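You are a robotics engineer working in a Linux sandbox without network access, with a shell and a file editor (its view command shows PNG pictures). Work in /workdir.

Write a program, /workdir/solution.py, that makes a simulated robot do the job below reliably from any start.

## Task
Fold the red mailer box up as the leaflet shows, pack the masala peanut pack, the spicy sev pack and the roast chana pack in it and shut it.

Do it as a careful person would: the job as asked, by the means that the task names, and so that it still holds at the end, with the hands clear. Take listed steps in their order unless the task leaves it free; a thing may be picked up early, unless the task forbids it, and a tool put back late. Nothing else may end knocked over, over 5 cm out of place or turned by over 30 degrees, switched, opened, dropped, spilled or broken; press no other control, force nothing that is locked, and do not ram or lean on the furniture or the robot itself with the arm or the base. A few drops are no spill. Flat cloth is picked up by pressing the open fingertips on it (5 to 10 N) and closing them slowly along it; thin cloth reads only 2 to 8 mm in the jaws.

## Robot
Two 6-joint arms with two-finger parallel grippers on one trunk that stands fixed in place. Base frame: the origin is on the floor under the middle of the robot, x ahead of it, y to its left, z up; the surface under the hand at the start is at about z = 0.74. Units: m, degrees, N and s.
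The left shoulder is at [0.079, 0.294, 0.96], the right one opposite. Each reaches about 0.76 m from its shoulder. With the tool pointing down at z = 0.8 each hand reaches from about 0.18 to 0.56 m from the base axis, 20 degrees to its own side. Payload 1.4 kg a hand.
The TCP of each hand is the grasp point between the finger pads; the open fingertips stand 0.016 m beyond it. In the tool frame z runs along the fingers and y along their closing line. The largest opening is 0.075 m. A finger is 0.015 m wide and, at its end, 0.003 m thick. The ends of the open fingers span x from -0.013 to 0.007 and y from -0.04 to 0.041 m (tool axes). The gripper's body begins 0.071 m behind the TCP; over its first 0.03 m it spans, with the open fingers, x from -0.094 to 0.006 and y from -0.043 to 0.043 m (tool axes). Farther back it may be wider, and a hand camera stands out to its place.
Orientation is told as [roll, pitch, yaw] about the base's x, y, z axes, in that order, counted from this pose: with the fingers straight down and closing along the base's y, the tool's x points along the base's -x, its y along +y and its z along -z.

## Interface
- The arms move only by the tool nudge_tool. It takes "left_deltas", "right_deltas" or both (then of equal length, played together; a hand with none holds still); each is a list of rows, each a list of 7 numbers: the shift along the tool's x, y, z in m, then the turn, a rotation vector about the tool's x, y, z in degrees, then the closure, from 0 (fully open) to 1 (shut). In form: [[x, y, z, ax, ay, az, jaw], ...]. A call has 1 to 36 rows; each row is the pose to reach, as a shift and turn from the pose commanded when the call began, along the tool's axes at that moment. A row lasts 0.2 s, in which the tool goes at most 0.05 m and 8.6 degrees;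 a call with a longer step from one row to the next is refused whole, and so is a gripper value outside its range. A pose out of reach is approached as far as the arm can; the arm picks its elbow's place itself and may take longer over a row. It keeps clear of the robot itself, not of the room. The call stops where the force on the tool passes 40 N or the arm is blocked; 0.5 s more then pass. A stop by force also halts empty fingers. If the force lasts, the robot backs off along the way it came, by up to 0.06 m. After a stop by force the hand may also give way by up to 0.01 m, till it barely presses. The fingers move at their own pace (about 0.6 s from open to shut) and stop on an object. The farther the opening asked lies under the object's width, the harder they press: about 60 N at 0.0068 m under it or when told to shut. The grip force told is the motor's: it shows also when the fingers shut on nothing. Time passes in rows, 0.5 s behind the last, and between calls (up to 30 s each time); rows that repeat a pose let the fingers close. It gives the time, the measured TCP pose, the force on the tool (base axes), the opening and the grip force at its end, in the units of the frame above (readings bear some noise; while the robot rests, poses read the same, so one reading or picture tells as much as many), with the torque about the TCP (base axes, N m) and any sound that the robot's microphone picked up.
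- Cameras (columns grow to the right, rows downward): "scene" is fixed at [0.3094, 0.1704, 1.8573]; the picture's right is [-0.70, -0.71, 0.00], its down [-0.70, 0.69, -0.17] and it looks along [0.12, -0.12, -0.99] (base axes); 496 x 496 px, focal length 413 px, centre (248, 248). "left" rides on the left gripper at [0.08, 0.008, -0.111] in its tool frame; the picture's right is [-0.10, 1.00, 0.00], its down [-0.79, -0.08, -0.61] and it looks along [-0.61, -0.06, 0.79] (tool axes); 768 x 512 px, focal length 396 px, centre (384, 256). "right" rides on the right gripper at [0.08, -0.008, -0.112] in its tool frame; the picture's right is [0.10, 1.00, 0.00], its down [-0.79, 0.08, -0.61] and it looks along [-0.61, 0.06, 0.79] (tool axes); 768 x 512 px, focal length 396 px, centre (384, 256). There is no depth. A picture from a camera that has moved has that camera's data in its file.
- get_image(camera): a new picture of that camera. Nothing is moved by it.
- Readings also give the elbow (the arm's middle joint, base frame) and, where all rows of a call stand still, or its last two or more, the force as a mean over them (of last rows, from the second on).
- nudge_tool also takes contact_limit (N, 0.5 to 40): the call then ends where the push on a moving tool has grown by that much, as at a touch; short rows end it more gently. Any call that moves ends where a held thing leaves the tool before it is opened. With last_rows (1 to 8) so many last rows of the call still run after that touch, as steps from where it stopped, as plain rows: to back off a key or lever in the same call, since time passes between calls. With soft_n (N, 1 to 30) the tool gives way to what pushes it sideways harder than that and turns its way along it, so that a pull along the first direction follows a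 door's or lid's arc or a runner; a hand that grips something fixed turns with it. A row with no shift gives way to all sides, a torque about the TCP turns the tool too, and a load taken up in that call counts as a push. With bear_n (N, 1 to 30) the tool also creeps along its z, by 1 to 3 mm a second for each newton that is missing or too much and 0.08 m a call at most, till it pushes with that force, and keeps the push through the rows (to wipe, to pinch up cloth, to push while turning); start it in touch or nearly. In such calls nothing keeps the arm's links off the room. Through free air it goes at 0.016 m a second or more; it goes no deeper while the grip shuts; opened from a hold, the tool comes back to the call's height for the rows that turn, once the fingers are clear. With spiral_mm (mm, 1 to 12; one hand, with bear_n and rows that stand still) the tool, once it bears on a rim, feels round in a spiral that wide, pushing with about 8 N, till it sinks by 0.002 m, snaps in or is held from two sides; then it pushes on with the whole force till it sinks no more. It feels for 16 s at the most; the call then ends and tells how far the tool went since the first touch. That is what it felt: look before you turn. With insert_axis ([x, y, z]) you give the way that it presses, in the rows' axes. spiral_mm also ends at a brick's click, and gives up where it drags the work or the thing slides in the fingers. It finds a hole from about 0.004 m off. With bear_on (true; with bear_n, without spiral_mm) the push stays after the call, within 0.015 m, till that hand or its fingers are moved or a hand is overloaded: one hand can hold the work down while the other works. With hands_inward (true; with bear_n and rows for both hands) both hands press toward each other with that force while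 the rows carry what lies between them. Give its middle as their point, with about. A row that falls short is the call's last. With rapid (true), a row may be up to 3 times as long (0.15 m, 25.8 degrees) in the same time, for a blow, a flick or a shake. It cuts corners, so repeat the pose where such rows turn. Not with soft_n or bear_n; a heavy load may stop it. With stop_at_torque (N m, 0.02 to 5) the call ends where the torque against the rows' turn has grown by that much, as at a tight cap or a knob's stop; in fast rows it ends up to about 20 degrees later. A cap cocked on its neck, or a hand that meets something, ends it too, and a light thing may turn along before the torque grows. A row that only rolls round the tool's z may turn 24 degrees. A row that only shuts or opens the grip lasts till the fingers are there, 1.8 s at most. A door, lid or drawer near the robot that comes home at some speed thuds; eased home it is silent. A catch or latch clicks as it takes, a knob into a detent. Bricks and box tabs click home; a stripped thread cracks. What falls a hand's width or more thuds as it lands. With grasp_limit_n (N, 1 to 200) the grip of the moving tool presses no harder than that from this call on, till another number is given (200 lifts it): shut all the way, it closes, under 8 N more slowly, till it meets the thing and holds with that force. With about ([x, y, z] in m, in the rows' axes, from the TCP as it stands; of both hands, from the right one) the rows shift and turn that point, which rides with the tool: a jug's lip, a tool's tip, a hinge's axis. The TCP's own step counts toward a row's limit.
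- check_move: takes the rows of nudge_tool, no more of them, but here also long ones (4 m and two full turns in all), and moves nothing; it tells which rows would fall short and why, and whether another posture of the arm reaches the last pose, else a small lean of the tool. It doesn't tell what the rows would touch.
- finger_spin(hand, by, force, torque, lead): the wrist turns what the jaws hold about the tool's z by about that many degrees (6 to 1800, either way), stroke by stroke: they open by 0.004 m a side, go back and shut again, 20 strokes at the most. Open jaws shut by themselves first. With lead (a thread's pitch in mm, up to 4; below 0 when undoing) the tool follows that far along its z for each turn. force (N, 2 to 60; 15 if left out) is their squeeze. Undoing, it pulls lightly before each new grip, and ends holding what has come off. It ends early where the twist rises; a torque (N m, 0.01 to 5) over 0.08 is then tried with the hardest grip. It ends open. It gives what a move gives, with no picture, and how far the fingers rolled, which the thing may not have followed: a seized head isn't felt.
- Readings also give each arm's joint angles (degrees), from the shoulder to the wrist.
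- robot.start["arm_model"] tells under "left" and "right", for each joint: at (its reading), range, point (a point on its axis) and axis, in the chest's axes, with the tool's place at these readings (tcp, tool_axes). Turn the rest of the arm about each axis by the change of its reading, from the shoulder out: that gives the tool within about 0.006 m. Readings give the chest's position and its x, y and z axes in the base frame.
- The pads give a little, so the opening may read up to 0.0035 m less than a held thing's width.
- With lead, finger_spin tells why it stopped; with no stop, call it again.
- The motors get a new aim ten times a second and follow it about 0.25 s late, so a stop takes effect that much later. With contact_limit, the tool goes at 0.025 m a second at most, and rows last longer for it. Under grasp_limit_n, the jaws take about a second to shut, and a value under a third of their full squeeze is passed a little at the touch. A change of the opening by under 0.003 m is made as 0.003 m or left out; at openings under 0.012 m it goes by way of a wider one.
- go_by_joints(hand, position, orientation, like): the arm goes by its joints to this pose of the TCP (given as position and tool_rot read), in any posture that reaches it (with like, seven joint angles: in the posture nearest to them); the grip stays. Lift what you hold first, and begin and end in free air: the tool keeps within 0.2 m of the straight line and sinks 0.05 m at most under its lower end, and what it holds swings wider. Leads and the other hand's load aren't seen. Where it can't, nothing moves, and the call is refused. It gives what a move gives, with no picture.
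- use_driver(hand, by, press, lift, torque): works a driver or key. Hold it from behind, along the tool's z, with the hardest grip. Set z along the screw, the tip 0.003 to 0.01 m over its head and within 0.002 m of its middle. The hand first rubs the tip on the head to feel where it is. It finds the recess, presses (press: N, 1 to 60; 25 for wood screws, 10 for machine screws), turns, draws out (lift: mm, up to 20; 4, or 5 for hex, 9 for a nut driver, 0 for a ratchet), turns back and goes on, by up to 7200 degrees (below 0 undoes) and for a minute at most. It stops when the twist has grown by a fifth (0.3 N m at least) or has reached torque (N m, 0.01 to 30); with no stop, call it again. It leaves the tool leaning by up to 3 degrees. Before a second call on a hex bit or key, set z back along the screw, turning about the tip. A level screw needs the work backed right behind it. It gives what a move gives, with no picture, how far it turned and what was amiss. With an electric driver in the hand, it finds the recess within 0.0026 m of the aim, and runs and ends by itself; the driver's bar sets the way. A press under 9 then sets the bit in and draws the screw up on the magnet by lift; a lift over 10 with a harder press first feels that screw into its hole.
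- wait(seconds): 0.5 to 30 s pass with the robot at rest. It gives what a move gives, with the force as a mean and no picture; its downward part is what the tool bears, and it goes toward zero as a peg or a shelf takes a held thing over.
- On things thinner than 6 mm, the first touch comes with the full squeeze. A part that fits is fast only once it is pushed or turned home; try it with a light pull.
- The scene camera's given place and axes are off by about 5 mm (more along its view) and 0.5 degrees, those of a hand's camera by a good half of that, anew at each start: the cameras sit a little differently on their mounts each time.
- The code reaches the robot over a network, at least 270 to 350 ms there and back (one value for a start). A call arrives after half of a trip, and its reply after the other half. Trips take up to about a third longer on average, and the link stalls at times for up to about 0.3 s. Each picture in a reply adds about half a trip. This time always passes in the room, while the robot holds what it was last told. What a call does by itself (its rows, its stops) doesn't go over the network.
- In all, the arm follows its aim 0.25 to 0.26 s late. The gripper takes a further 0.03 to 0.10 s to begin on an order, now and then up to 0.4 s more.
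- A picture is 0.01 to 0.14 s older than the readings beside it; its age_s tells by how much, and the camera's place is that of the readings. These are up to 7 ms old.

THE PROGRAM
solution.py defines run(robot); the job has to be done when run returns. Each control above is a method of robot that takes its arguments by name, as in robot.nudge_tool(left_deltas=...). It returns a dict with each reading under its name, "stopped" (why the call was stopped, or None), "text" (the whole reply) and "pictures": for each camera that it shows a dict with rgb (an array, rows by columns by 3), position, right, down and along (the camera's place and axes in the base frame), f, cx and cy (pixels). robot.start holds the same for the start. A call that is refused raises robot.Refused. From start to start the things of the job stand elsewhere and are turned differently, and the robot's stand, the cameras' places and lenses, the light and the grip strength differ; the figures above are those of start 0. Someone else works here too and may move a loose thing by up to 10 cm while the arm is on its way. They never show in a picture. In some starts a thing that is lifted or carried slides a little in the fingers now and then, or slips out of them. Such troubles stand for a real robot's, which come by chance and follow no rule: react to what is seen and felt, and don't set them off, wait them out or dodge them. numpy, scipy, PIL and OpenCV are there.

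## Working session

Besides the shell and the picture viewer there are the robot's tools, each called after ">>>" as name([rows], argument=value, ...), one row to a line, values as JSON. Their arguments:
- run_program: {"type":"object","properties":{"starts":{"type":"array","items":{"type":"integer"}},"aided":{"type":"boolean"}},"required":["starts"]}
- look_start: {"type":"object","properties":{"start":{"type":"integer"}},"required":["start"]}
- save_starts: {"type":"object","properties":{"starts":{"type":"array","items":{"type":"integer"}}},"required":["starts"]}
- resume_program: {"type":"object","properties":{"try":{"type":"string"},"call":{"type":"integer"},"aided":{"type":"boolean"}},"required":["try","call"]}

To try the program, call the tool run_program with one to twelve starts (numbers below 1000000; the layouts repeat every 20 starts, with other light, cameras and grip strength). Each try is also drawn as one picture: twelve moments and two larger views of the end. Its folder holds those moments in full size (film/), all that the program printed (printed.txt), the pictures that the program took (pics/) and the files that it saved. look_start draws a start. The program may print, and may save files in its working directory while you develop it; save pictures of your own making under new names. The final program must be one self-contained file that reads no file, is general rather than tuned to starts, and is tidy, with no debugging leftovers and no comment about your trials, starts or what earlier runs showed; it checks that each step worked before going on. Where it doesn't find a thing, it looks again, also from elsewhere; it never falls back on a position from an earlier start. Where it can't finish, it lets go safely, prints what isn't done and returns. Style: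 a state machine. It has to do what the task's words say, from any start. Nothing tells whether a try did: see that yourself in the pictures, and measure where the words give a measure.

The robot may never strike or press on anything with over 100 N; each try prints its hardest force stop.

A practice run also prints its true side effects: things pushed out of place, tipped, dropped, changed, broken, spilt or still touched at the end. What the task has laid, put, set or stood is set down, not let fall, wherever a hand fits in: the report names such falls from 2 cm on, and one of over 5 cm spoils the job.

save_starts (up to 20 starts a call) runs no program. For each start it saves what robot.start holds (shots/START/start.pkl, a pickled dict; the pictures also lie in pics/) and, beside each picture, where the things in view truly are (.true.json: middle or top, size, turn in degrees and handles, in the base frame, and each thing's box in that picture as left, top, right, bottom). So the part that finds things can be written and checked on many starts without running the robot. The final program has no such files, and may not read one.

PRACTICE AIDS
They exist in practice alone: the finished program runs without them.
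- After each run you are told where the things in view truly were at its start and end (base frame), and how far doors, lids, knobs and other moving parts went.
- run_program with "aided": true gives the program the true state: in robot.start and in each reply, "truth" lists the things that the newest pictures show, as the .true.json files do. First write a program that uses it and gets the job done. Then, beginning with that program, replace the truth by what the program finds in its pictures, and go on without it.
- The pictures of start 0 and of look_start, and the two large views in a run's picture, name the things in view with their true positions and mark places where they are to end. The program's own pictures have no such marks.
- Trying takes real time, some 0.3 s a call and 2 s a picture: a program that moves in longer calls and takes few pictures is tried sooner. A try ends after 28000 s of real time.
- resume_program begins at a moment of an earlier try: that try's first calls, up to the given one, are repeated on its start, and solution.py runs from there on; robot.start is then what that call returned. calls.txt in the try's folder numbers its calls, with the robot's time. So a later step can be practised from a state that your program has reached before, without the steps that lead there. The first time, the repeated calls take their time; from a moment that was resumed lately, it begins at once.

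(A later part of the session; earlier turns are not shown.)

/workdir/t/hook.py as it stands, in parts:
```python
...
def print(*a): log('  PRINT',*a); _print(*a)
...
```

```bash
cd /workdir; sed -n 655,800p src/d_job.py
```

```text
        arms, box = self.arms, self.box
        start = vec(box.angles['lid'], box.angles['tuck'])

        def aim(share, push=0, over=0):
            R, t = box.panel('tuck', zip(('lid', 'tuck'), start + share * (vec(-41, 123) - start)))
            return box.aim(R @ vec(289, 0, 0) + t + over * EZ, tool(0, 13), push * tool(0, 13)[:, 0],
                           at=(6.5, 0, -45), gap=0)

        self.hover('right', aim(0, over=40).shifted(box.R @ vec(-110, 0, 0), gap=0))
        self.eyes.expect({'lid': -34, 'tuck': 60}, 8)
        arms.move('right', aim(0, over=30), aim(0, over=5), pace=25)
        arms.move('right', *[aim(share, 1 + 3.5 * share) for share in np.linspace(0, 1, 6)], pace=10, rest=1)
        for push in (5.5, 7, 8.5):
            if arms.where('right')[2] > aim(1).point[2] + 2:
                arms.move('right', aim(1, push), pace=8, rest=1)
        depth = arms.where('right')[2] - aim(1).point[2]
        arms.move('right', aim(0.8, 2), aim(0.5, 1), aim(0.1), aim(0.1, over=30), pace=15)
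        arms.move('right', arms.aim['right'].shifted(box.R @ vec(-110, 0, 10)))
        require(depth < 10, 'the tuck flap does not give')
        self.pressed.add('tuck')

    # ---- packing

    def find_pack(self, name):
        """Find a pack, and look at it closely from a side that shows all of it."""
        for camera in ('scene', 'right', 'left'):
            view = self.eyes.take(camera)
            places = pack_spot(name, view, view.eye(self.eyes.errors))[0]
            if len(places) > 300:
                break
        require(len(places) > 300, f'the {name} is not to be seen')
        for azimuth, slope in ((80, 80), (45, 85), (100, 60), (10, 85)):
            aim = gaze(places.mean(0), azimuth, slope, 0, 300)
            if leeway('right', aim) > 2:
                self.arms.swing(right=[aim])
                view = self.eyes.take('right')
                pose = pack_pose(name, view, view.eye(self.eyes.errors))
                if pose:
                    return pose
        raise Trouble(f'the {name} is not in plain view')

    def pick(self, name):
        arms, (place, yaw) = self.arms, self.find_pack(name)
        grip = Aim(place + 5 * EZ, pack_grip(place, yaw))
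        arms.swing(right=[grip.shifted(85 * EZ, gap=64)])
        view = self.eyes.take('right')
        again = pack_pose(name, view, view.eye(self.eyes.errors))
        if again:
            require(np.linalg.norm(again[0] - place) < 15, f'the {name} has been moved')
            grip = grip.but(point=again[0] + 5 * EZ)
        arms.move('right', grip.shifted(27 * EZ), grip.but(pace=7), pace=25, rest=1)
        arms.jaws('right', 0, 16)
        require(abs(arms.width('right') - 41) < 5, f'the {name} is not between the fingers')
        arms.move('right', grip.shifted(15 * EZ, pace=8), grip.shifted(110 * EZ), holding=True)

    def in_box(self, y, z, **more):
        """The aim that leads the right hand into the box, past its lid."""
        return self.box.aim((np.interp(z, (20, 80, 125), (3, -4, -30)), y, z), rot(EX, y / 8) @ tool(0, 65), **more)

    def is_on_floor(self):
        return self.box.local(self.arms.where('right'))[2] < 15

    def reach_floor(self, y, **how):
        """Go down into the box, feeling for room to either side; return the place where the hand is down."""
        places = y + vec(0, 0, -7, 7, -14, 14, 0)
        self.arms.move('right', self.in_box(y, 80), pace=25, **how)
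        for last, y in zip(places, places[1:]):
            self.arms.move('right', self.in_box(last, 33), self.in_box(y, 33),
                           self.in_box(y, CARD + 4, push=-1.5 * EZ, pace=7), pace=25, rest=1, **how)
            if self.is_on_floor():
                break
        return y

    def leave_box(self, y):
        self.arms.move('right', self.in_box(y, 35, pace=10), self.in_box(y, 80), self.in_box(y, 125))

    def stow(self, name):
        arms = self.arms
        self.hover('right', self.in_box(PLACES_IN_BOX[name], 125))
        require(arms.width('right') > 30, f'the {name} has slipped from the fingers')
        y = self.reach_floor(PLACES_IN_BOX[name], holding=True)
        arms.jaws('right', arms.width('right') + 7)
        self.leave_box(y)

    def make_room(self):
        """Spread the two packs in the box apart with the backs of the fingers."""
        self.hover('right', self.in_box(0, 125, gap=0))
        y = self.reach_floor(0)
        if self.is_on_floor():
            self.arms.move('right', *[self.in_box(y * share, CARD + 4, gap=gap) for share, gap in (
                (1, 12), (0.7, 20), (0.4, 28), (0, 36), (0, 44), (0, 52), (0, 52), (0, 44))])
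        self.leave_box(0)

    def is_in_box(self, name):
        self.arms.swing(right=[gaze(self.box.origin, 50, 78, 0, 290)])
        view = self.eyes.take('right')
        places = pack_spot(name, view, view.eye(self.eyes.errors))[0]
        return len(places) > 300 and np.all(np.abs(self.box.local(places.mean(0))[:2]) < (45, 80))

    def pack(self, name):
        if not (self.repeats and self.is_in_box(name)):
            if not PLACES_IN_BOX[name]:
                self.make_room()
            self.park('right')
            self.pick(name)
            self.stow(name)
            require(self.is_in_box(name), f'the {name} is not in the box')
        self.packed.add(name)

    # ---- shutting

    def hold_side(self):
        """Hold the box down with one fingertip on its right side, out of the way of the lid and its wing."""
        def aim(y, z):
            return self.box.aim((15, -y, z), rot(EX, 35) @ tool(0, 75), at=(0, 8, 16), gap=16)

        self.over_side('right', aim)
        edge = self.touch_top('right', aim, (97, 94, 91, 88, 85))
        self.arms.move('right', aim(edge, 80), pace=20)
        self.touch_top('right', aim, [edge - 4])
        self.lean('right', 8)
        self.lean('right', 15)
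        require(self.box.local(self.arms.where('right'))[2] > 54, 'the finger has slid off the right side')

    def leave_side(self):
        here, out = self.arms.here('right'), self.box.R @ vec(0, -1, 1.2)
        self.arms.move('right', here, here.shifted(10 * out), here.shifted(70 * out), pace=20)

    def fork(self, lid, tuck, reach, off=0):
        """The aim that has one fingertip of the left hand on the tuck flap and the other on the lid.

        They push with what the two creases take. reach is the first one's distance from the corner.
        """
        (R, t), (S, u) = (self.box.panel(name, {'lid': lid, 'tuck': tuck}) for name in ('tuck', 'lid'))
        short = np.interp(tuck, (70, 114), (23, 29))
        front = R @ vec(230.7 + reach, -25, 0) + t
        span = S @ vec(230.7 - short, -25, 0) + u - front
        gap, tilt = np.linalg.norm(span), min(-heading(span[::2]), np.interp(lid, (-38, -20), (18, 50)))
        on_tuck = (not off) * 3 * max(tuck - 60, 0) / reach
        on_lid = (lid > -15) * max(0, 130 - on_tuck * (reach + 109 * cosd(tuck))) / (109 - short)
        return self.box.aim(front - off * R[:, 2], rot(EY, tilt) @ tool(-90, np.interp(lid, (0, 45), (33, 55))),
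                            on_tuck * R[:, 2] + on_lid * S[:, 2], at=(5, -gap / 2, 16), gap=gap)

    def follow(self, hand, aims):
        """Go through the aims one by one, and make up for how far the hand is pushed off them."""
        extra = np.zeros(3)
```

```bash
cd /workdir; sed -n 370,440p runs/111_start40/log.txt | cut -c1-220; ls runs/111_start40 runs/111_start40/pics | head -100 | tr '\n' ' '
```

```text
s #379 park:114/inspect:117 l at[140 337 205] e[ 0 -4  0] w75
s #379 park:114/inspect:117 r at[-201 -219  205] e[0 2 0] w75
L #382 inspect:119 slr 0.95 0.95 0.95 [416  72  26] d[ 1.9 -0.4  1. ] lid-33 tuck49
== 11 crease the tuck flap #382 t752 real1133
s #383 hover:126/press_tuck:663 r at[-13  -3 253] e[-3 -3 -1] w0
L #385 confirm:122/hover:127 sr 0.95 [416  71  26] d[ 2.1 -0.7  1. ] 
m #386 press_tuck:665 r at[100   1 224] e[0 1 4] w0
m #387 press_tuck:666 r at[ 69   1 159] e[0 1 1] w0
m #388 press_tuck:671 r at[ 94   1 234] e[-1  1 -7] w0
m #389 press_tuck:672 r at[-14  -1 249] e[ 1 -1 -2] w0
s #390 park:114/inspect:117 l at[138 340 205] e[ 0 -3  0] w75
s #390 park:114/inspect:117 r at[-202 -219  205] e[1 0 0] w75
L #393 inspect:119 slr 0.97 [411  69  26] d[2.  0.7 0.8] lid-39 tuck64
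== 12 pack the masala peanut pack #393 t775 real1153
s #394 park:114/pack:758 r at[-196 -221  205] e[0 0 0] w75
s #396 find_pack:689/pick:697 r at[-175 -226   22] e[-2  3  0] w75
s #398 pick:699/pack:759 r at[-177 -241   96] e[-1  0  1] w64
m #400 pick:705/pack:759 r at[-176 -241   13] e[0 0 2] w64
j #401 pick:706/pack:759 r (0, 16) w40.9
m #402 pick:708/pack:759 r at[-179 -242  118] e[-3  0 -2] w41
s #403 hover:126/stow:733 r at[-33  33 125] e[-3  0  0] w41
L #405 confirm:122/hover:127 sr 0.90 [411  69  26] d[1.6 1.  0.8] 
m #406 reach_floor:720/stow:735 r at[-9 33 80] e[-5  0  0] w41
m #407 reach_floor:722/stow:735 r at[-2 32  7] e[-5 -1  1] w41
j #408 stow:736/pack:760 r (47.9,) w47.8
m #409 leave_box:729/stow:737 r at[-29  34 123] e[ 1  1 -2] w48
s #410 is_in_box:749/pack:761 r at[-2 -2 -4] e[-2 -2 -4] w75
s #412 park:114/inspect:117 l at[142 341 205] e[ 0 -2  0] w75
s #412 park:114/inspect:117 r at[-194 -221  205] e[ 2 -1  0] w75
L #415 inspect:119 slr 0.96 [411  69  26] d[ 0.8 -0.3  0.6] 
== 13 pack the spicy sev pack #415 t808 real1182
s #416 park:114/pack:758 r at[-194 -221  206] e[1 0 1] w75
s #418 find_pack:689/pick:697 r at[-100 -250   22] e[0 2 0] w75
s #420 pick:699/pack:759 r at[-101 -252   93] e[-3  0  0] w64
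m #422 pick:705/pack:759 r at[ -98 -252   26] e[ 1 -1 18] w64
j #423 pick:706/pack:759 r (0, 16) w0.0
  PRINT Trouble while trying to pack the spicy sev pack: the spicy sev pack is not between the fingers
== 99 back off #423 t825 real1194
j #425 back_off:162 l (75.0,) w74.7
j #427 back_off:162 r (15,) w15.0
m #428 back_off:166 l at[140 365 250] e[0 0 1] w75
m #429 back_off:166 r at[ -97 -269  196] e[ 2  2 -4] w15
s #430 park:114/inspect:117 l at[141 345 204] e[ 0  1 -1] w75
s #430 park:114/inspect:117 r at[-194 -220  205] e[2 1 0] w74
L #433 inspect:119/back_off:168 slr 0.95 [410  68  25] d[ 0.2 -0.6  0.4] front90 lid-40 tuck65 Lw91 Rw97(95)~7
== 13 pack the spicy sev pack #433 t837 real1203
s #434 is_in_box:749/pack:755 r at[2 1 1] e[2 1 1] w74
s #436 park:114/pack:758 r at[-191 -222  205] e[3 0 0] w74
s #438 find_pack:689/pick:697 r at[-129 -240   23] e[0 1 1] w74
s #440 pick:699/pack:759 r at[-132 -242   95] e[-3 -2  1] w64
m #442 pick:705/pack:759 r at[-128 -242   12] e[ 1 -2  2] w64
j #443 pick:706/pack:759 r (0, 16) w41.2
m #444 pick:708/pack:759 r at[-131 -241  114] e[-2 -1 -5] w41
s #445 hover:126/stow:733 r at[-32 -33 125] e[-2  0  0] w41
L #447 confirm:122/hover:127 sr 0.91 [412  69  26] d[1.6 0.1 0.6] Rw97(95)~7
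m #448 reach_floor:720/stow:735 r at[ -7 -33  79] e[-3  0 -1] w41
m #449 reach_floor:722/stow:735 r at[ -2 -33   8] e[-5  0  1] w41
j #450 stow:736/pack:760 r (48.2,) w48.3
m #451 leave_box:729/stow:737 r at[-27 -32 123] e[ 3  1 -2] w48
s #452 is_in_box:749/pack:761 r at[-1  1  0] e[-1  1  0] w75
s #454 park:114/inspect:117 l at[140 344 204] e[-1  0 -1] w75
s #454 park:114/inspect:117 r at[-196 -223  204] e[ 0 -2 -1] w75
L #457 inspect:119 slr 0.96 [411  69  25] d[ 0.9 -0.3  0.4] Rw98(95)~5
== 14 pack the roast chana pack #457 t874 real1235
s #458 hover:126/make_room:741 r at[-32   0 123] e[-2  0 -2] w0
L #460 confirm:122/hover:127 sr 0.93 [412  69  26] d[1.7 0.4 0.6] Rw96
m #461 reach_floor:720/make_room:742 r at[-7  0 81] e[-3  0  1] w0
m #462 reach_floor:722/make_room:742 r at[-3 -3  5] e[-6 -3 -2] w0
m #463 make_room:744/pack:757 r at[2 0 7] e[-1  0  0] w44
m #464 leave_box:729/make_room:746 r at[-28   1 125] e[2 1 0] w44
s #465 park:114/pack:758 r at[-193 -223  205] e[ 3 -1  0] w75
runs/111_start40: calls.txt data.pkl film film.png log.txt pics printed.txt solution.py state0.pkl state1.pkl state10.pkl state11.pkl state12.pkl state13.pkl state13_1.pkl state14.pkl state15.pkl state2.pkl state3.pkl state4.pkl state5.pkl state6.pkl state7.pkl state8.pkl state8_1.pkl state9.pkl state99.pkl  runs/111_start40/pics: 000_left.json 000_left.png 000_right.json 000_right.png 000_scene.json 000_scene.png 005_scene.json 005_scene.png 007_left.json 007_left.png 010_left.json 010_left.png 013_left.json 013_left.png 015_left.json 015_left.png 020_right.json 020_right.png 023_right.json 023_right.png 025_right.json 025_right.png 028_right.json 028_right.png 031_scene.json 031_scene.png 032_left.json 032_left.png 033_right.json 033_right.png 036_scene.json 036_scene.png 037_left.json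 037_left.png 045_scene.json 045_scene.png 046_left.json 046_left.png 048_scene.json 048_scene.png 049_left.json 049_left.png 057_scene.json 057_scene.png 058_left.json 058_left.png 060_scene.json 060_scene.png 061_left.json 061_left.png 069_scene.json 069_scene.png 070_left.json 070_left.png 072_scene.json 072_scene.png 073_left.json 073_left.png 080_scene.json 080_scene.png 081_left.json 081_left.png 083_scene.json 083_scene.png 084_left.json 084_left.png 085_right.json 085_right.png 087_scene.json 087_scene.png 
```

```bash
cd /workdir; ls runs/111_start40/pics | grep -E "^4[12]" | tr '\n' ' '; python - <<'E'
from PIL import Image
import glob
fs=[f for f in sorted(glob.glob('/workdir/runs/111_start40/pics/4[124]*_right.png')) if 418<=int(f.split('/')[-1][:3])<=422 or int(f.split('/')[-1][:3]) in (439,441)]
print(fs)
W=Image.new('RGB',(768*2,512*2))
for i,f in enumerate(fs[:4]):
    W.paste(Image.open(f),(768*(i%2),512*(i//2)))
W.resize((1152,768)).save('/tmp/v.png')
E
```

```text
413_scene.json 413_scene.png 414_left.json 414_left.png 415_right.json 415_right.png 417_scene.json 417_scene.png 418_right.json 418_right.png 424_scene.json 424_scene.png 425_left.json 425_left.png 426_right.json 426_right.png 428_scene.json 428_scene.png ['/workdir/runs/111_start40/pics/418_right.png']
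```

View /tmp/v.png

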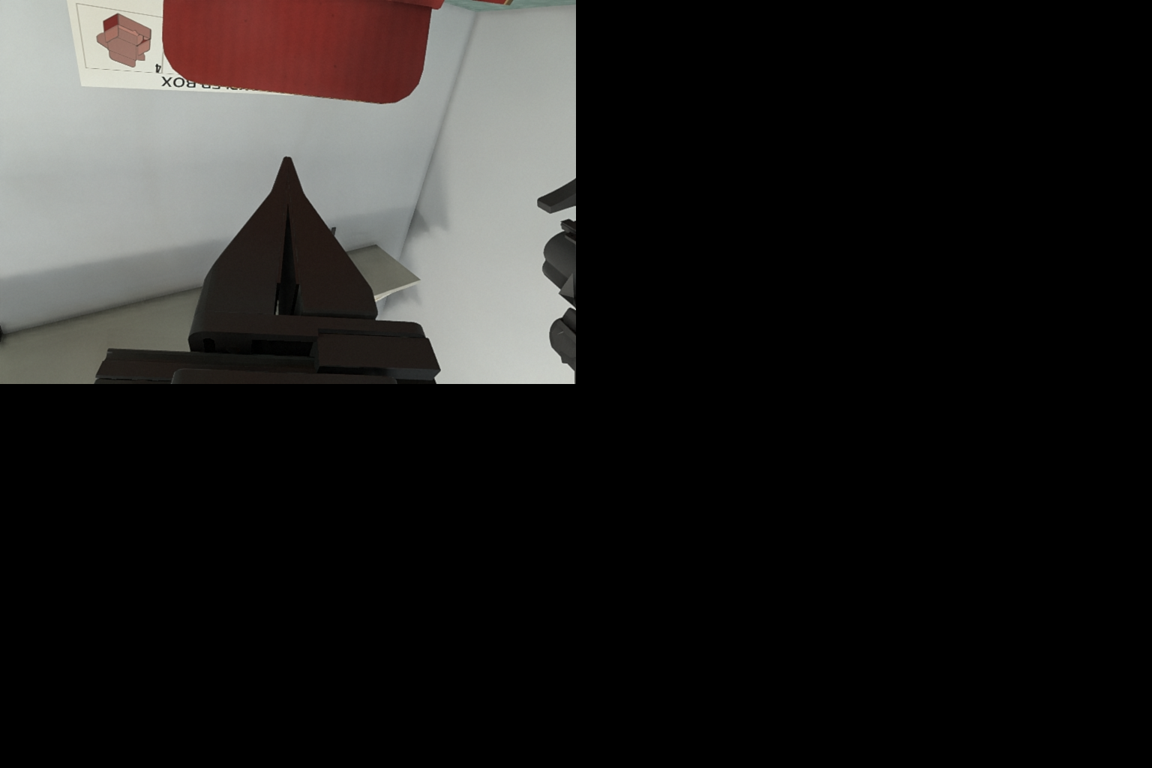

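```bash
cd /workdir; grep -n -E "t=? ?8(1|2|4|5)[0-9]\.|  8(1|2|4|5)[0-9]\." runs/111_start40/calls.txt | cut -c1-110 | head -40; head -3 runs/111_start40/calls.txt | cut -c1-150
```

```text
1 0.9 s go_by_joints
2 1.9 s go_by_joints
3 5.2 s nudge_tool
```

```bash
cd /workdir; awk '$2>805 && $2<860' runs/111_start40/calls.txt | tr '\n' ';' | cut -c1-1800
```

```text
410 805.7 s nudge_tool;411 806.0 s get_image;412 808.5 s nudge_tool;413 808.8 s get_image;414 809.3 s get_image;415 809.8 s get_image;416 812.1 s nudge_tool;417 812.4 s get_image;418 814.3 s nudge_tool;419 814.6 s get_image;420 816.8 s nudge_tool;421 817.1 s get_image;422 819.9 s nudge_tool;423 825.2 s nudge_tool;424 826.4 s go_by_joints;425 827.4 s nudge_tool;426 828.5 s go_by_joints;427 829.7 s nudge_tool;428 831.3 s nudge_tool;429 834.5 s nudge_tool;430 836.8 s nudge_tool;431 837.1 s get_image;432 837.6 s get_image;433 838.1 s get_image;434 841.8 s nudge_tool;435 842.1 s get_image;436 844.6 s nudge_tool;437 845.0 s get_image;438 846.9 s nudge_tool;439 847.2 s get_image;440 849.4 s nudge_tool;441 849.8 s get_image;442 852.5 s nudge_tool;443 855.1 s nudge_tool;444 857.0 s nudge_tool;
```

```bash
cd /workdir; ls runs/111_start40/pics | grep png | tail -60 | tr '\n' ' '; cat runs/111_start40/pics/418_right.json | head -c 600
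```

```text
432_right.png 437_scene.png 438_right.png 444_right.png 446_scene.png 447_left.png 448_right.png 450_scene.png 452_right.png 454_right.png 464_scene.png 465_left.png 466_right.png 468_right.png 470_scene.png 472_right.png 474_right.png 479_scene.png 480_right.png 486_right.png 488_scene.png 489_left.png 490_right.png 492_scene.png 493_right.png 499_scene.png 501_right.png 503_right.png 508_scene.png 509_right.png 515_right.png 517_scene.png 518_left.png 519_right.png 521_scene.png 522_right.png 529_scene.png 530_left.png 536_scene.png 538_scene.png 540_scene.png 542_scene.png 544_scene.png 546_scene.png 548_scene.png 550_scene.png 552_scene.png 554_scene.png 556_scene.png 558_scene.png 560_scene.png 562_scene.png 564_scene.png 566_scene.png 573_scene.png 574_left.png 575_right.png 577_scene.png 578_left.png 579_right.png {"position": [0.3345, 0.0211, 0.9348], "right": [-0.4454, 0.894, -0.049], "down": [-0.3708, -0.1345, 0.9189], "along": [0.815, 0.4274, 0.3914], "f": 396.2, "cx": 384.0, "cy": 256.0, "age_s": 0.017}
```

```bash
cd /workdir; python - <<'E'
from PIL import Image
fs=['/workdir/runs/111_start40/pics/%d_right.png'%k for k in (452,454,472,474)]
W=Image.new('RGB',(768*2,512*2))
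for i,f in enumerate(fs[:4]):
    W.paste(Image.open(f),(768*(i%2),512*(i//2)))
W.resize((1152,768)).save('/tmp/v.png')
E
```

```text
(no output)
```

View /tmp/v.png

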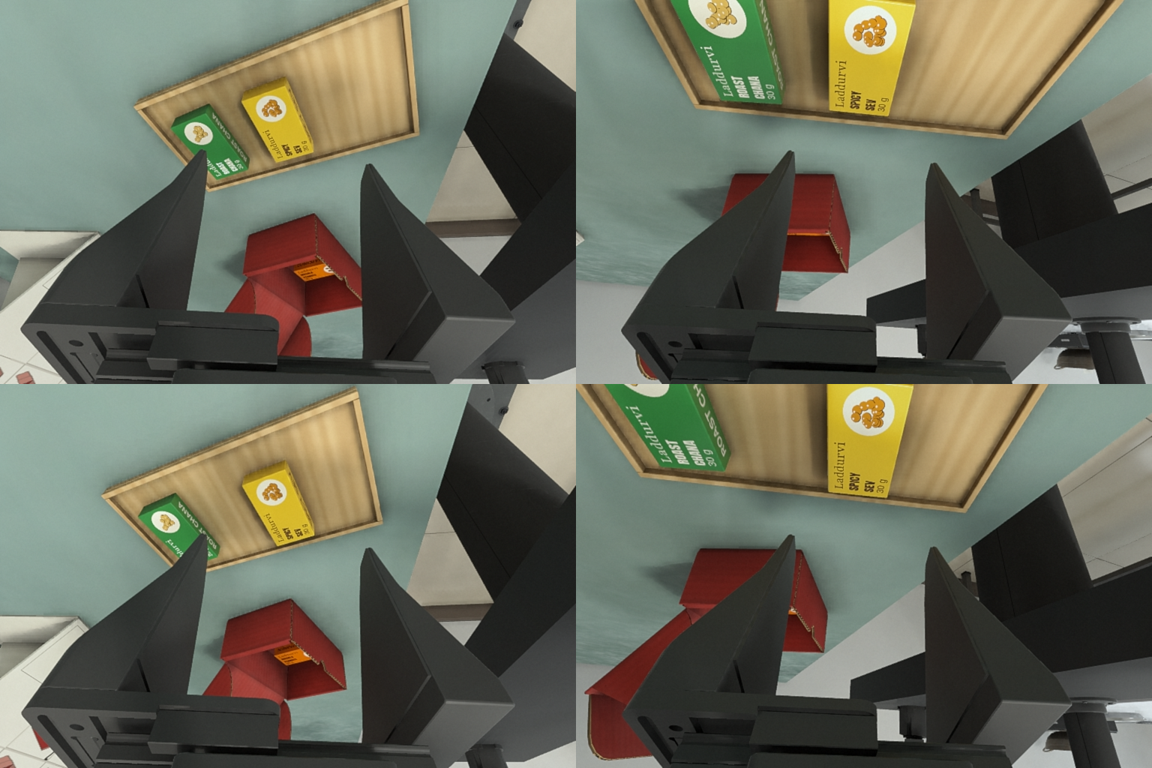

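```bash
cd /workdir; cat src/a_arms.py src/b_box.py
```

```text
"""Fold the red mailer box up, pack the three snack packs in it and shut it.

Lengths are in mm, angles in degrees and forces in N; only the calls to the robot use metres.
The box frame has its origin under the middle of the base, X towards the lid and Y to the left.
"""
import re
from collections import Counter, namedtuple
from dataclasses import dataclass, replace

import cv2
import numpy as np
from scipy.ndimage import map_coordinates
from scipy.optimize import least_squares
from scipy.spatial.distance import cdist
from scipy.spatial.transform import Rotation


class Trouble(Exception):
    """A step did not go as planned."""


# ------------------------------------------------------------------------------------ geometry

def vec(*values):
    return np.array(values, float)


def unit(v):
    return v / np.linalg.norm(v)


def sind(angle):
    return np.sin(np.radians(angle))


def cosd(angle):
    return np.cos(np.radians(angle))


def heading(v):
    return np.degrees(np.arctan2(v[1], v[0]))


def turn(v):
    """The rotation matrix of a rotation vector."""
    angle = np.linalg.norm(v)
    if angle < 1e-9:
        return np.eye(3)
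    K = np.array([[0, -v[2], v[1]], [v[2], 0, -v[0]], [-v[1], v[0], 0]]) / angle
    return np.eye(3) + sind(angle) * K + (1 - cosd(angle)) * K @ K


def rot(axis, angle):
    return turn(unit(axis) * angle)


def turn_of(R):
    return Rotation.from_matrix(R).as_rotvec(degrees=True)


EX, EY, EZ = np.eye(3)
TABLE = 740.0


# ---------------------------------------------------------------------------------------- arms

HANDS = ('left', 'right')
SIDE = {'left': 1, 'right': -1}
OPEN = 75.0
MOST_ROWS = 36
TIP = vec(0, 0, 16)
DOWN = np.diag([-1.0, 1, -1])
JOINT_LOW = vec(-148, -88, 2, -88, 2, -118)
JOINT_HIGH = vec(173, 118, 175, 88, 178, 118)
JOINT_STIFFNESS = vec(80, 80, 80, 10, 10, 10) * 1000  # N mm per radian


def tool(azimuth, slope, roll=0):
    """Fingers towards the azimuth, sloping down; without roll they close level, camera behind."""
    return rot(EZ, azimuth) @ rot(EY, slope - 90) @ DOWN @ rot(EZ, roll)


def foot(hand):
    """Where the arm's first axis passes the shoulder."""
    return vec(60, 300 * SIDE[hand], 960)


def forward(hand, q):
    """The TCP, the tool's axes, and a point and the axis of each joint."""
    s = SIDE[hand]
    out = vec(cosd(q[0]), -s * sind(q[0]), 0)
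    across = vec(-out[1], out[0], 0)

    def link(angle):
        return sind(angle) * out + cosd(angle) * EZ

    shoulder = foot(hand) + 20 * out
    elbow = shoulder + 264 * link(q[1])
    bend = elbow + 245 * link(q[1] + q[2]) + 60 * link(q[1] + q[2] - 90)
    pitch = q[1] + q[2] + q[3]
    wrist, up = bend + 74 * link(pitch), link(pitch - 90)
    z = rot(s * up, q[4] - 90) @ link(pitch)
    x = rot(-s * z, q[5]) @ -up
    points = np.array([foot(hand), shoulder, elbow, bend, wrist, wrist])
    axes = np.array([-s * EZ, across, across, across, s * up, -s * z])
    return wrist + 166 * z + 44 * x, np.c_[x, np.cross(z, x), z], points, axes


def inverse(hand, tcp, R):
    """The joint angles for a pose of the tool; one that is too far gives a stretched arm."""
    s, z = SIDE[hand], R[:, 2]
    wrist = tcp + R @ vec(-44, 0, -166) - foot(hand)
    out = unit(wrist * (1, 1, 0))
    pitch = np.arctan2(-z[2], z @ out)
    r, h = wrist @ out - 20 - 74 * np.cos(pitch), wrist[2] + 74 * np.sin(pitch)
    upper, fore, span = 264, np.hypot(245, 60), np.hypot(r, h)
    first = np.arctan2(h, r) + np.arccos(np.clip(
        (upper ** 2 + span ** 2 - fore ** 2) / (2 * upper * span), -1, 1))
    second = np.arctan2(h - upper * np.sin(first), r - upper * np.cos(first)) - np.arctan2(60, 245)
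    unrolled = -(np.sin(pitch) * out + np.cos(pitch) * EZ)
    return np.degrees([
        -s * np.arctan2(out[1], out[0]), np.pi / 2 - first, first - second, pitch + second,
        np.pi / 2 + s * np.arcsin(np.clip(z @ np.cross(EZ, out), -1, 1)),
        -s * np.arctan2(np.cross(unrolled, R[:, 0]) @ z, unrolled @ R[:, 0])])


def read_pose(reading, hand):
    R = Rotation.from_euler('xyz', reading[hand + '_tool_rot'], degrees=True).as_matrix() @ DOWN
    return vec(*reading[hand + '_position']) * 1000, R


def read_joints(reading, hand):
    return np.delete(reading[hand + '_joint angles'], 2)


def true_pose(reading, hand, offset):
    """The pose of the tool, given how far each joint is from its reading."""
    q, (p, R) = read_joints(reading, hand), read_pose(reading, hand)
    (p0, R0), (p1, R1) = forward(hand, q)[:2], forward(hand, q + offset)[:2]
    return p + p1 - p0, R1 @ R0.T @ R


@dataclass
class Aim:
    """Where the point `at` of the tool is to be, how the tool is turned, and what it pushes with.

    gap is the opening of the jaws (None keeps it) and pace the longest row on the way there.
    """
    point: np.ndarray
    R: np.ndarray
    at: np.ndarray = (0, 0, 16)
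    push: np.ndarray = (0, 0, 0)
    gap: float = None
    pace: float = None

    def __post_init__(self):
        self.point, self.at, self.push = vec(*self.point), vec(*self.at), vec(*self.push)

    @property
    def tcp(self):
        return self.point - self.R @ self.at

    def but(self, **changes):
        return replace(self, **{'gap': None, 'pace': None, **changes})

    def shifted(self, by, **changes):
        return self.but(point=self.point + by, **changes)

    def turned(self, pivot, R, **changes):
        return self.but(point=pivot + R @ (self.point - pivot), R=R @ self.R, **changes)


def leeway(hand, aim):
    """How many degrees the aim leaves to a joint's limit or to a nearly stretched elbow."""
    q = inverse(hand, aim.tcp, aim.R)
    return min((q - JOINT_LOW).min(), (JOINT_HIGH - q).min(), q[2] - 25)


def between(first, last, count):
    """Rows in even steps from one place, turn and opening to another."""
    (p0, R0, gap0), (p, R, gap) = first, last
    return [(p0 + (p - p0) * k, R0 @ turn(turn_of(R0.T @ R) * k), gap0 + (gap - gap0) * k)
            for k in np.arange(1, count + 1) / count]


class Arms:
    """Moves the two soft arms by aims in true room coordinates."""

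    def __init__(self, robot):
        self.robot, self.reading = robot, robot.start
        self.offset = {hand: np.zeros(6) for hand in HANDS}
        self.sent = {hand: read_pose(self.reading, hand) for hand in HANDS}
        self.gap = {hand: min(OPEN, self.width(hand)) for hand in HANDS}
        self.aim = {hand: Aim(*self.sent[hand], at=(0, 0, 0)) for hand in HANDS}
        self.unsure, self.clicks = set(HANDS), 0

    def width(self, hand):
        return self.reading[hand + '_grip_width'] * 1000

    def here(self, hand, **changes):
        """The hand's last aim, moved to where the hand has got to and without a push."""
        p, R = true_pose(self.reading, hand, self.offset[hand])
        return self.aim[hand].but(**{'point': p + R @ self.aim[hand].at, 'push': (0, 0, 0), **changes})

    def where(self, hand):
        return self.here(hand).point

    def joints(self, hand, aim):
        """Joint angles for an aim; at a joint's limit the tool leans so as to keep to the point."""
        low, high = JOINT_LOW + self.offset[hand], JOINT_HIGH + self.offset[hand]
        low[2] = 20
        q = inverse(hand, aim.tcp, aim.R)
        if np.all((low < q) & (q < high)):
            return q

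        def miss(q):
            p, R = forward(hand, q)[:2]
            return np.r_[p + R @ aim.at - aim.point, 0.5 * turn_of(R @ aim.R.T)]

        best = least_squares(miss, np.clip(q, low + 1, high - 1), bounds=(low, high), xtol=1e-4)
        if np.linalg.norm(best.fun[3:]) > 0.5 * 20:
            raise Trouble(f'the {hand} hand cannot reach {aim.point.round()}')
        return best.x

    def command(self, hand, aim):
        """The pose to ask for, so that the joints give way to the aim under its push."""
        q = self.joints(hand, aim)
        _, _, points, axes = forward(hand, q)
        give = np.degrees(np.cross(axes, aim.point - points) @ aim.push / JOINT_STIFFNESS)
        return forward(hand, np.clip(q + give - self.offset[hand], JOINT_LOW, JOINT_HIGH))[:2]

    def rows(self, hand, aims, pace, bend):
        """The poses and openings, row by row, that lead through the aims."""
        rows = [(*self.sent[hand], self.gap[hand])]
        for aim in aims:
            (p0, R0, gap), (p, R) = rows[-1], self.command(hand, aim)
            count = max(1, np.linalg.norm(p - p0) / (aim.pace or pace), np.linalg.norm(turn_of(R0.T @ R)) / bend)
            rows += between(rows[-1], (p, R, gap if aim.gap is None else aim.gap), int(np.ceil(count)))
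        return rows[1:]

    def play(self, paths, pace=40, bend=8, rest=0, **options):
        """Take the hands through their aims side by side."""
        rows = {hand: self.rows(hand, aims, pace, bend) for hand, aims in paths.items()}
        self.aim.update({hand: aims[-1] for hand, aims in paths.items()})
        count = max(map(len, rows.values())) + rest
        self.send({hand: path + path[-1:] * (count - len(path)) for hand, path in rows.items()}, **options)

    def nudge(self, rows, **options):
        """Make one call of the rows, and return why it was stopped, if it was."""
        deltas = {}
        for hand, path in rows.items():
            p0, R0 = self.sent[hand]
            deltas[hand + '_deltas'] = [
                np.r_[R0.T @ (p - p0) / 1000, turn_of(R0.T @ R), np.clip(1 - gap / OPEN, 0, 1)].tolist()
                for p, R, gap in path]
        try:
            self.reading = self.robot.nudge_tool(**deltas, **options)
        except self.robot.Refused as refusal:
            raise Trouble(f'a move was refused: {refusal}')
        self.clicks += str(self.reading.get('heard')).count('click')
        return self.reading['stopped'] or '; '.join(
            f'{key}: {text}' for key, text in self.reading.items() if 'reach' in key)

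    def send(self, rows, holding=False, **options):
        """Send rows; a stop is trouble, unless card merely slid from between the fingers."""
        while count := min(MOST_ROWS, *map(len, rows.values())):
            stop = self.nudge({hand: path[:count] for hand, path in rows.items()}, **options)
            slid = 'left the tool' in stop and not holding and re.search(r'row (\d+)', stop)
            if slid:
                count, holding = max(1, int(slid[1])), True
            for hand, path in rows.items():
                *self.sent[hand], self.gap[hand] = path[count - 1]
                rows[hand] = path[count:]
            if stop:
                meant, self.sent = self.sent, {hand: read_pose(self.reading, hand) for hand in HANDS}
                self.unsure |= set(HANDS)
                if not slid:
                    raise Trouble(stop)
                for hand in sorted(HANDS, key=rows.__contains__):
                    self.resume(hand, meant[hand])

    def resume(self, hand, pose):
        """A stop takes the push off both hands; give one its command back."""
        count = 3 + int(np.linalg.norm(pose[0] - self.sent[hand][0]) / 12)
        self.send({hand: between((*self.sent[hand], self.gap[hand]), (*pose, self.gap[hand]), count)}, holding=True)

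    def move(self, hand, *aims, **how):
        self.play({hand: aims}, **how)

    def jaws(self, hand, gap, force=200):
        """Open or shut the fingers where they are, and wait for them."""
        self.send({hand: [(*self.sent[hand], gap)]}, grasp_limit_n=force)

    def settle(self, hand):
        """Command the pose that the hand has, so that later shifts count from a known pose."""
        p, R = read_pose(self.reading, hand)
        angles = Rotation.from_matrix(R @ DOWN).as_euler('xyz', degrees=True)
        try:
            self.reading = self.robot.go_by_joints(
                hand=hand, position=(p / 1000).tolist(), orientation=angles.tolist(),
                like=list(self.reading[hand + '_joint angles']))
        except self.robot.Refused:
            return
        self.sent[hand] = p, R
        self.unsure.discard(hand)

    def swing(self, **goals):
        """Move through free air, along straight lines in the joints."""
        paths = {}
        for hand, aims in goals.items():
            if hand in self.unsure:
                self.settle(hand)
            q0, paths[hand] = inverse(hand, *self.sent[hand]) + self.offset[hand], []
            for aim in aims:
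                q, (p0, R0) = self.joints(hand, aim), forward(hand, q0)[:2]
                n = int(np.ceil(max(1, np.linalg.norm(aim.tcp - p0) / 38, np.abs(q - q0).max() / 10,
                                    np.linalg.norm(turn_of(R0.T @ aim.R)) / 7.4)))
                paths[hand] += [Aim(*forward(hand, q0 + (q - q0) * k / n)[:2], (0, 0, 0), gap=aim.gap)
                                for k in range(1, n)] + [aim]
                q0 = q
        self.play(paths, pace=49, bend=8.5)


# ----------------------------------------------------------------------------------------- box

CARD = 2.7
HALF_X, HALF_Y = 56.4, 93.2


def cut_blank():
    """For each panel its parent, its crease (axis and place) and its outline in the flat blank."""
    def mirrored(half):
        return half + [(x, -y) for x, y in half[::-1]]

    notch = [(-121.6 + 10 * sind(a), 10 * cosd(a)) for a in (0, 25, 50, 75)]
    corner = [(264 + 25 * sind(a), 52 + 25 * cosd(a)) for a in (0, 22, 45, 68, 90)]
    panels = {
        'base': (None, None, mirrored([(-HALF_X, HALF_Y), (HALF_X, HALF_Y)])),
        'front': ('base', (0, -HALF_X), mirrored([(-HALF_X, 89.8), (-121.6, 89.8)] + notch)),
        'back': ('base', (0, HALF_X), mirrored([(HALF_X, 89.8), (121.7, 89.8)])),
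        'lid': ('back', (0, 121.7), mirrored([(121.7, 81.6), (230.7, 81.6)])),
        'tuck': ('lid', (0, 230.7), mirrored([(230.7, 77)] + corner))}
    ear = [(60, 89.8), (60, 139), (63, 142), (104, 142), (117.3, 118), (119.5, 89.8)]
    wing = [(123, 81.6), (128, 100), (138, 113), (151, 124.5), (171, 137), (204, 137), (223.5, 81.6)]
    for side, s in SIDE.items():
        for name, parent, crease, outline in (
                ('front ear', 'front', 89.8, [(-x, y) for x, y in ear]),
                ('back ear', 'back', 89.8, ear),
                ('wing', 'lid', 81.6, wing),
                ('outer', 'base', HALF_Y, [(-58.2, HALF_Y), (-58.2, 158.3), (58.2, 158.3), (58.2, HALF_Y)]),
                ('top', f'{side} outer', 158.3, [(-54, 158.3), (-54, 165.3), (54, 165.3), (54, 158.3)]),
                ('inner', f'{side} top', 165.3, [(-54, 165.3), (-51, 228.3), (51, 228.3), (54, 165.3)])):
            panels[f'{side} {name}'] = parent, (1, s * crease), [(x, s * y) for x, y in outline]
    return panels


def crease_of(name):
    """A point of the panel's crease in the flat blank, and the way from it into the panel."""
    axis, place = PANELS[name][1]
    out = np.eye(3)[axis] * np.sign(place)
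    return out * abs(place) + EZ * CARD / 2, out


PANELS = cut_blank()
NAMES = list(PANELS)
CREASES = {name: (crease_of(name)[0], np.cross(crease_of(name)[1], EZ)) for name in NAMES[1:]}


def fold(angles):
    """For each panel the turn and shift that take its flat coordinates to the box frame."""
    frames = {'base': (np.eye(3), np.zeros(3))}
    for name, (point, axis) in CREASES.items():
        R, t = frames[PANELS[name][0]]
        bend = turn(axis * angles.get(name, 0))
        frames[name] = R @ bend, t + R @ (point - bend @ point)
    return frames


class Box:
    """Where the box stands and how far each crease is folded."""

    def __init__(self, x, y, yaw):
        self.angles = dict.fromkeys(CREASES, 0.0)
        self.place(x, y, yaw)

    def place(self, x, y, yaw):
        self.pose, self.origin, self.R = vec(x, y, yaw), vec(x, y, TABLE), rot(EZ, yaw)

    def world(self, point):
        return self.origin + self.R @ vec(*point)

    def local(self, point):
        return self.R.T @ (point - self.origin)

    def panel(self, name, angles=()):
        """The frame of a panel, with some creases taken to be folded otherwise."""
        return fold({**self.angles, **dict(angles)})[name]

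    def aim(self, point, R, push=(0, 0, 0), **more):
        """An aim that is given in the box frame."""
        return Aim(self.world(point), self.R @ R, push=self.R @ vec(*push), **more)
```

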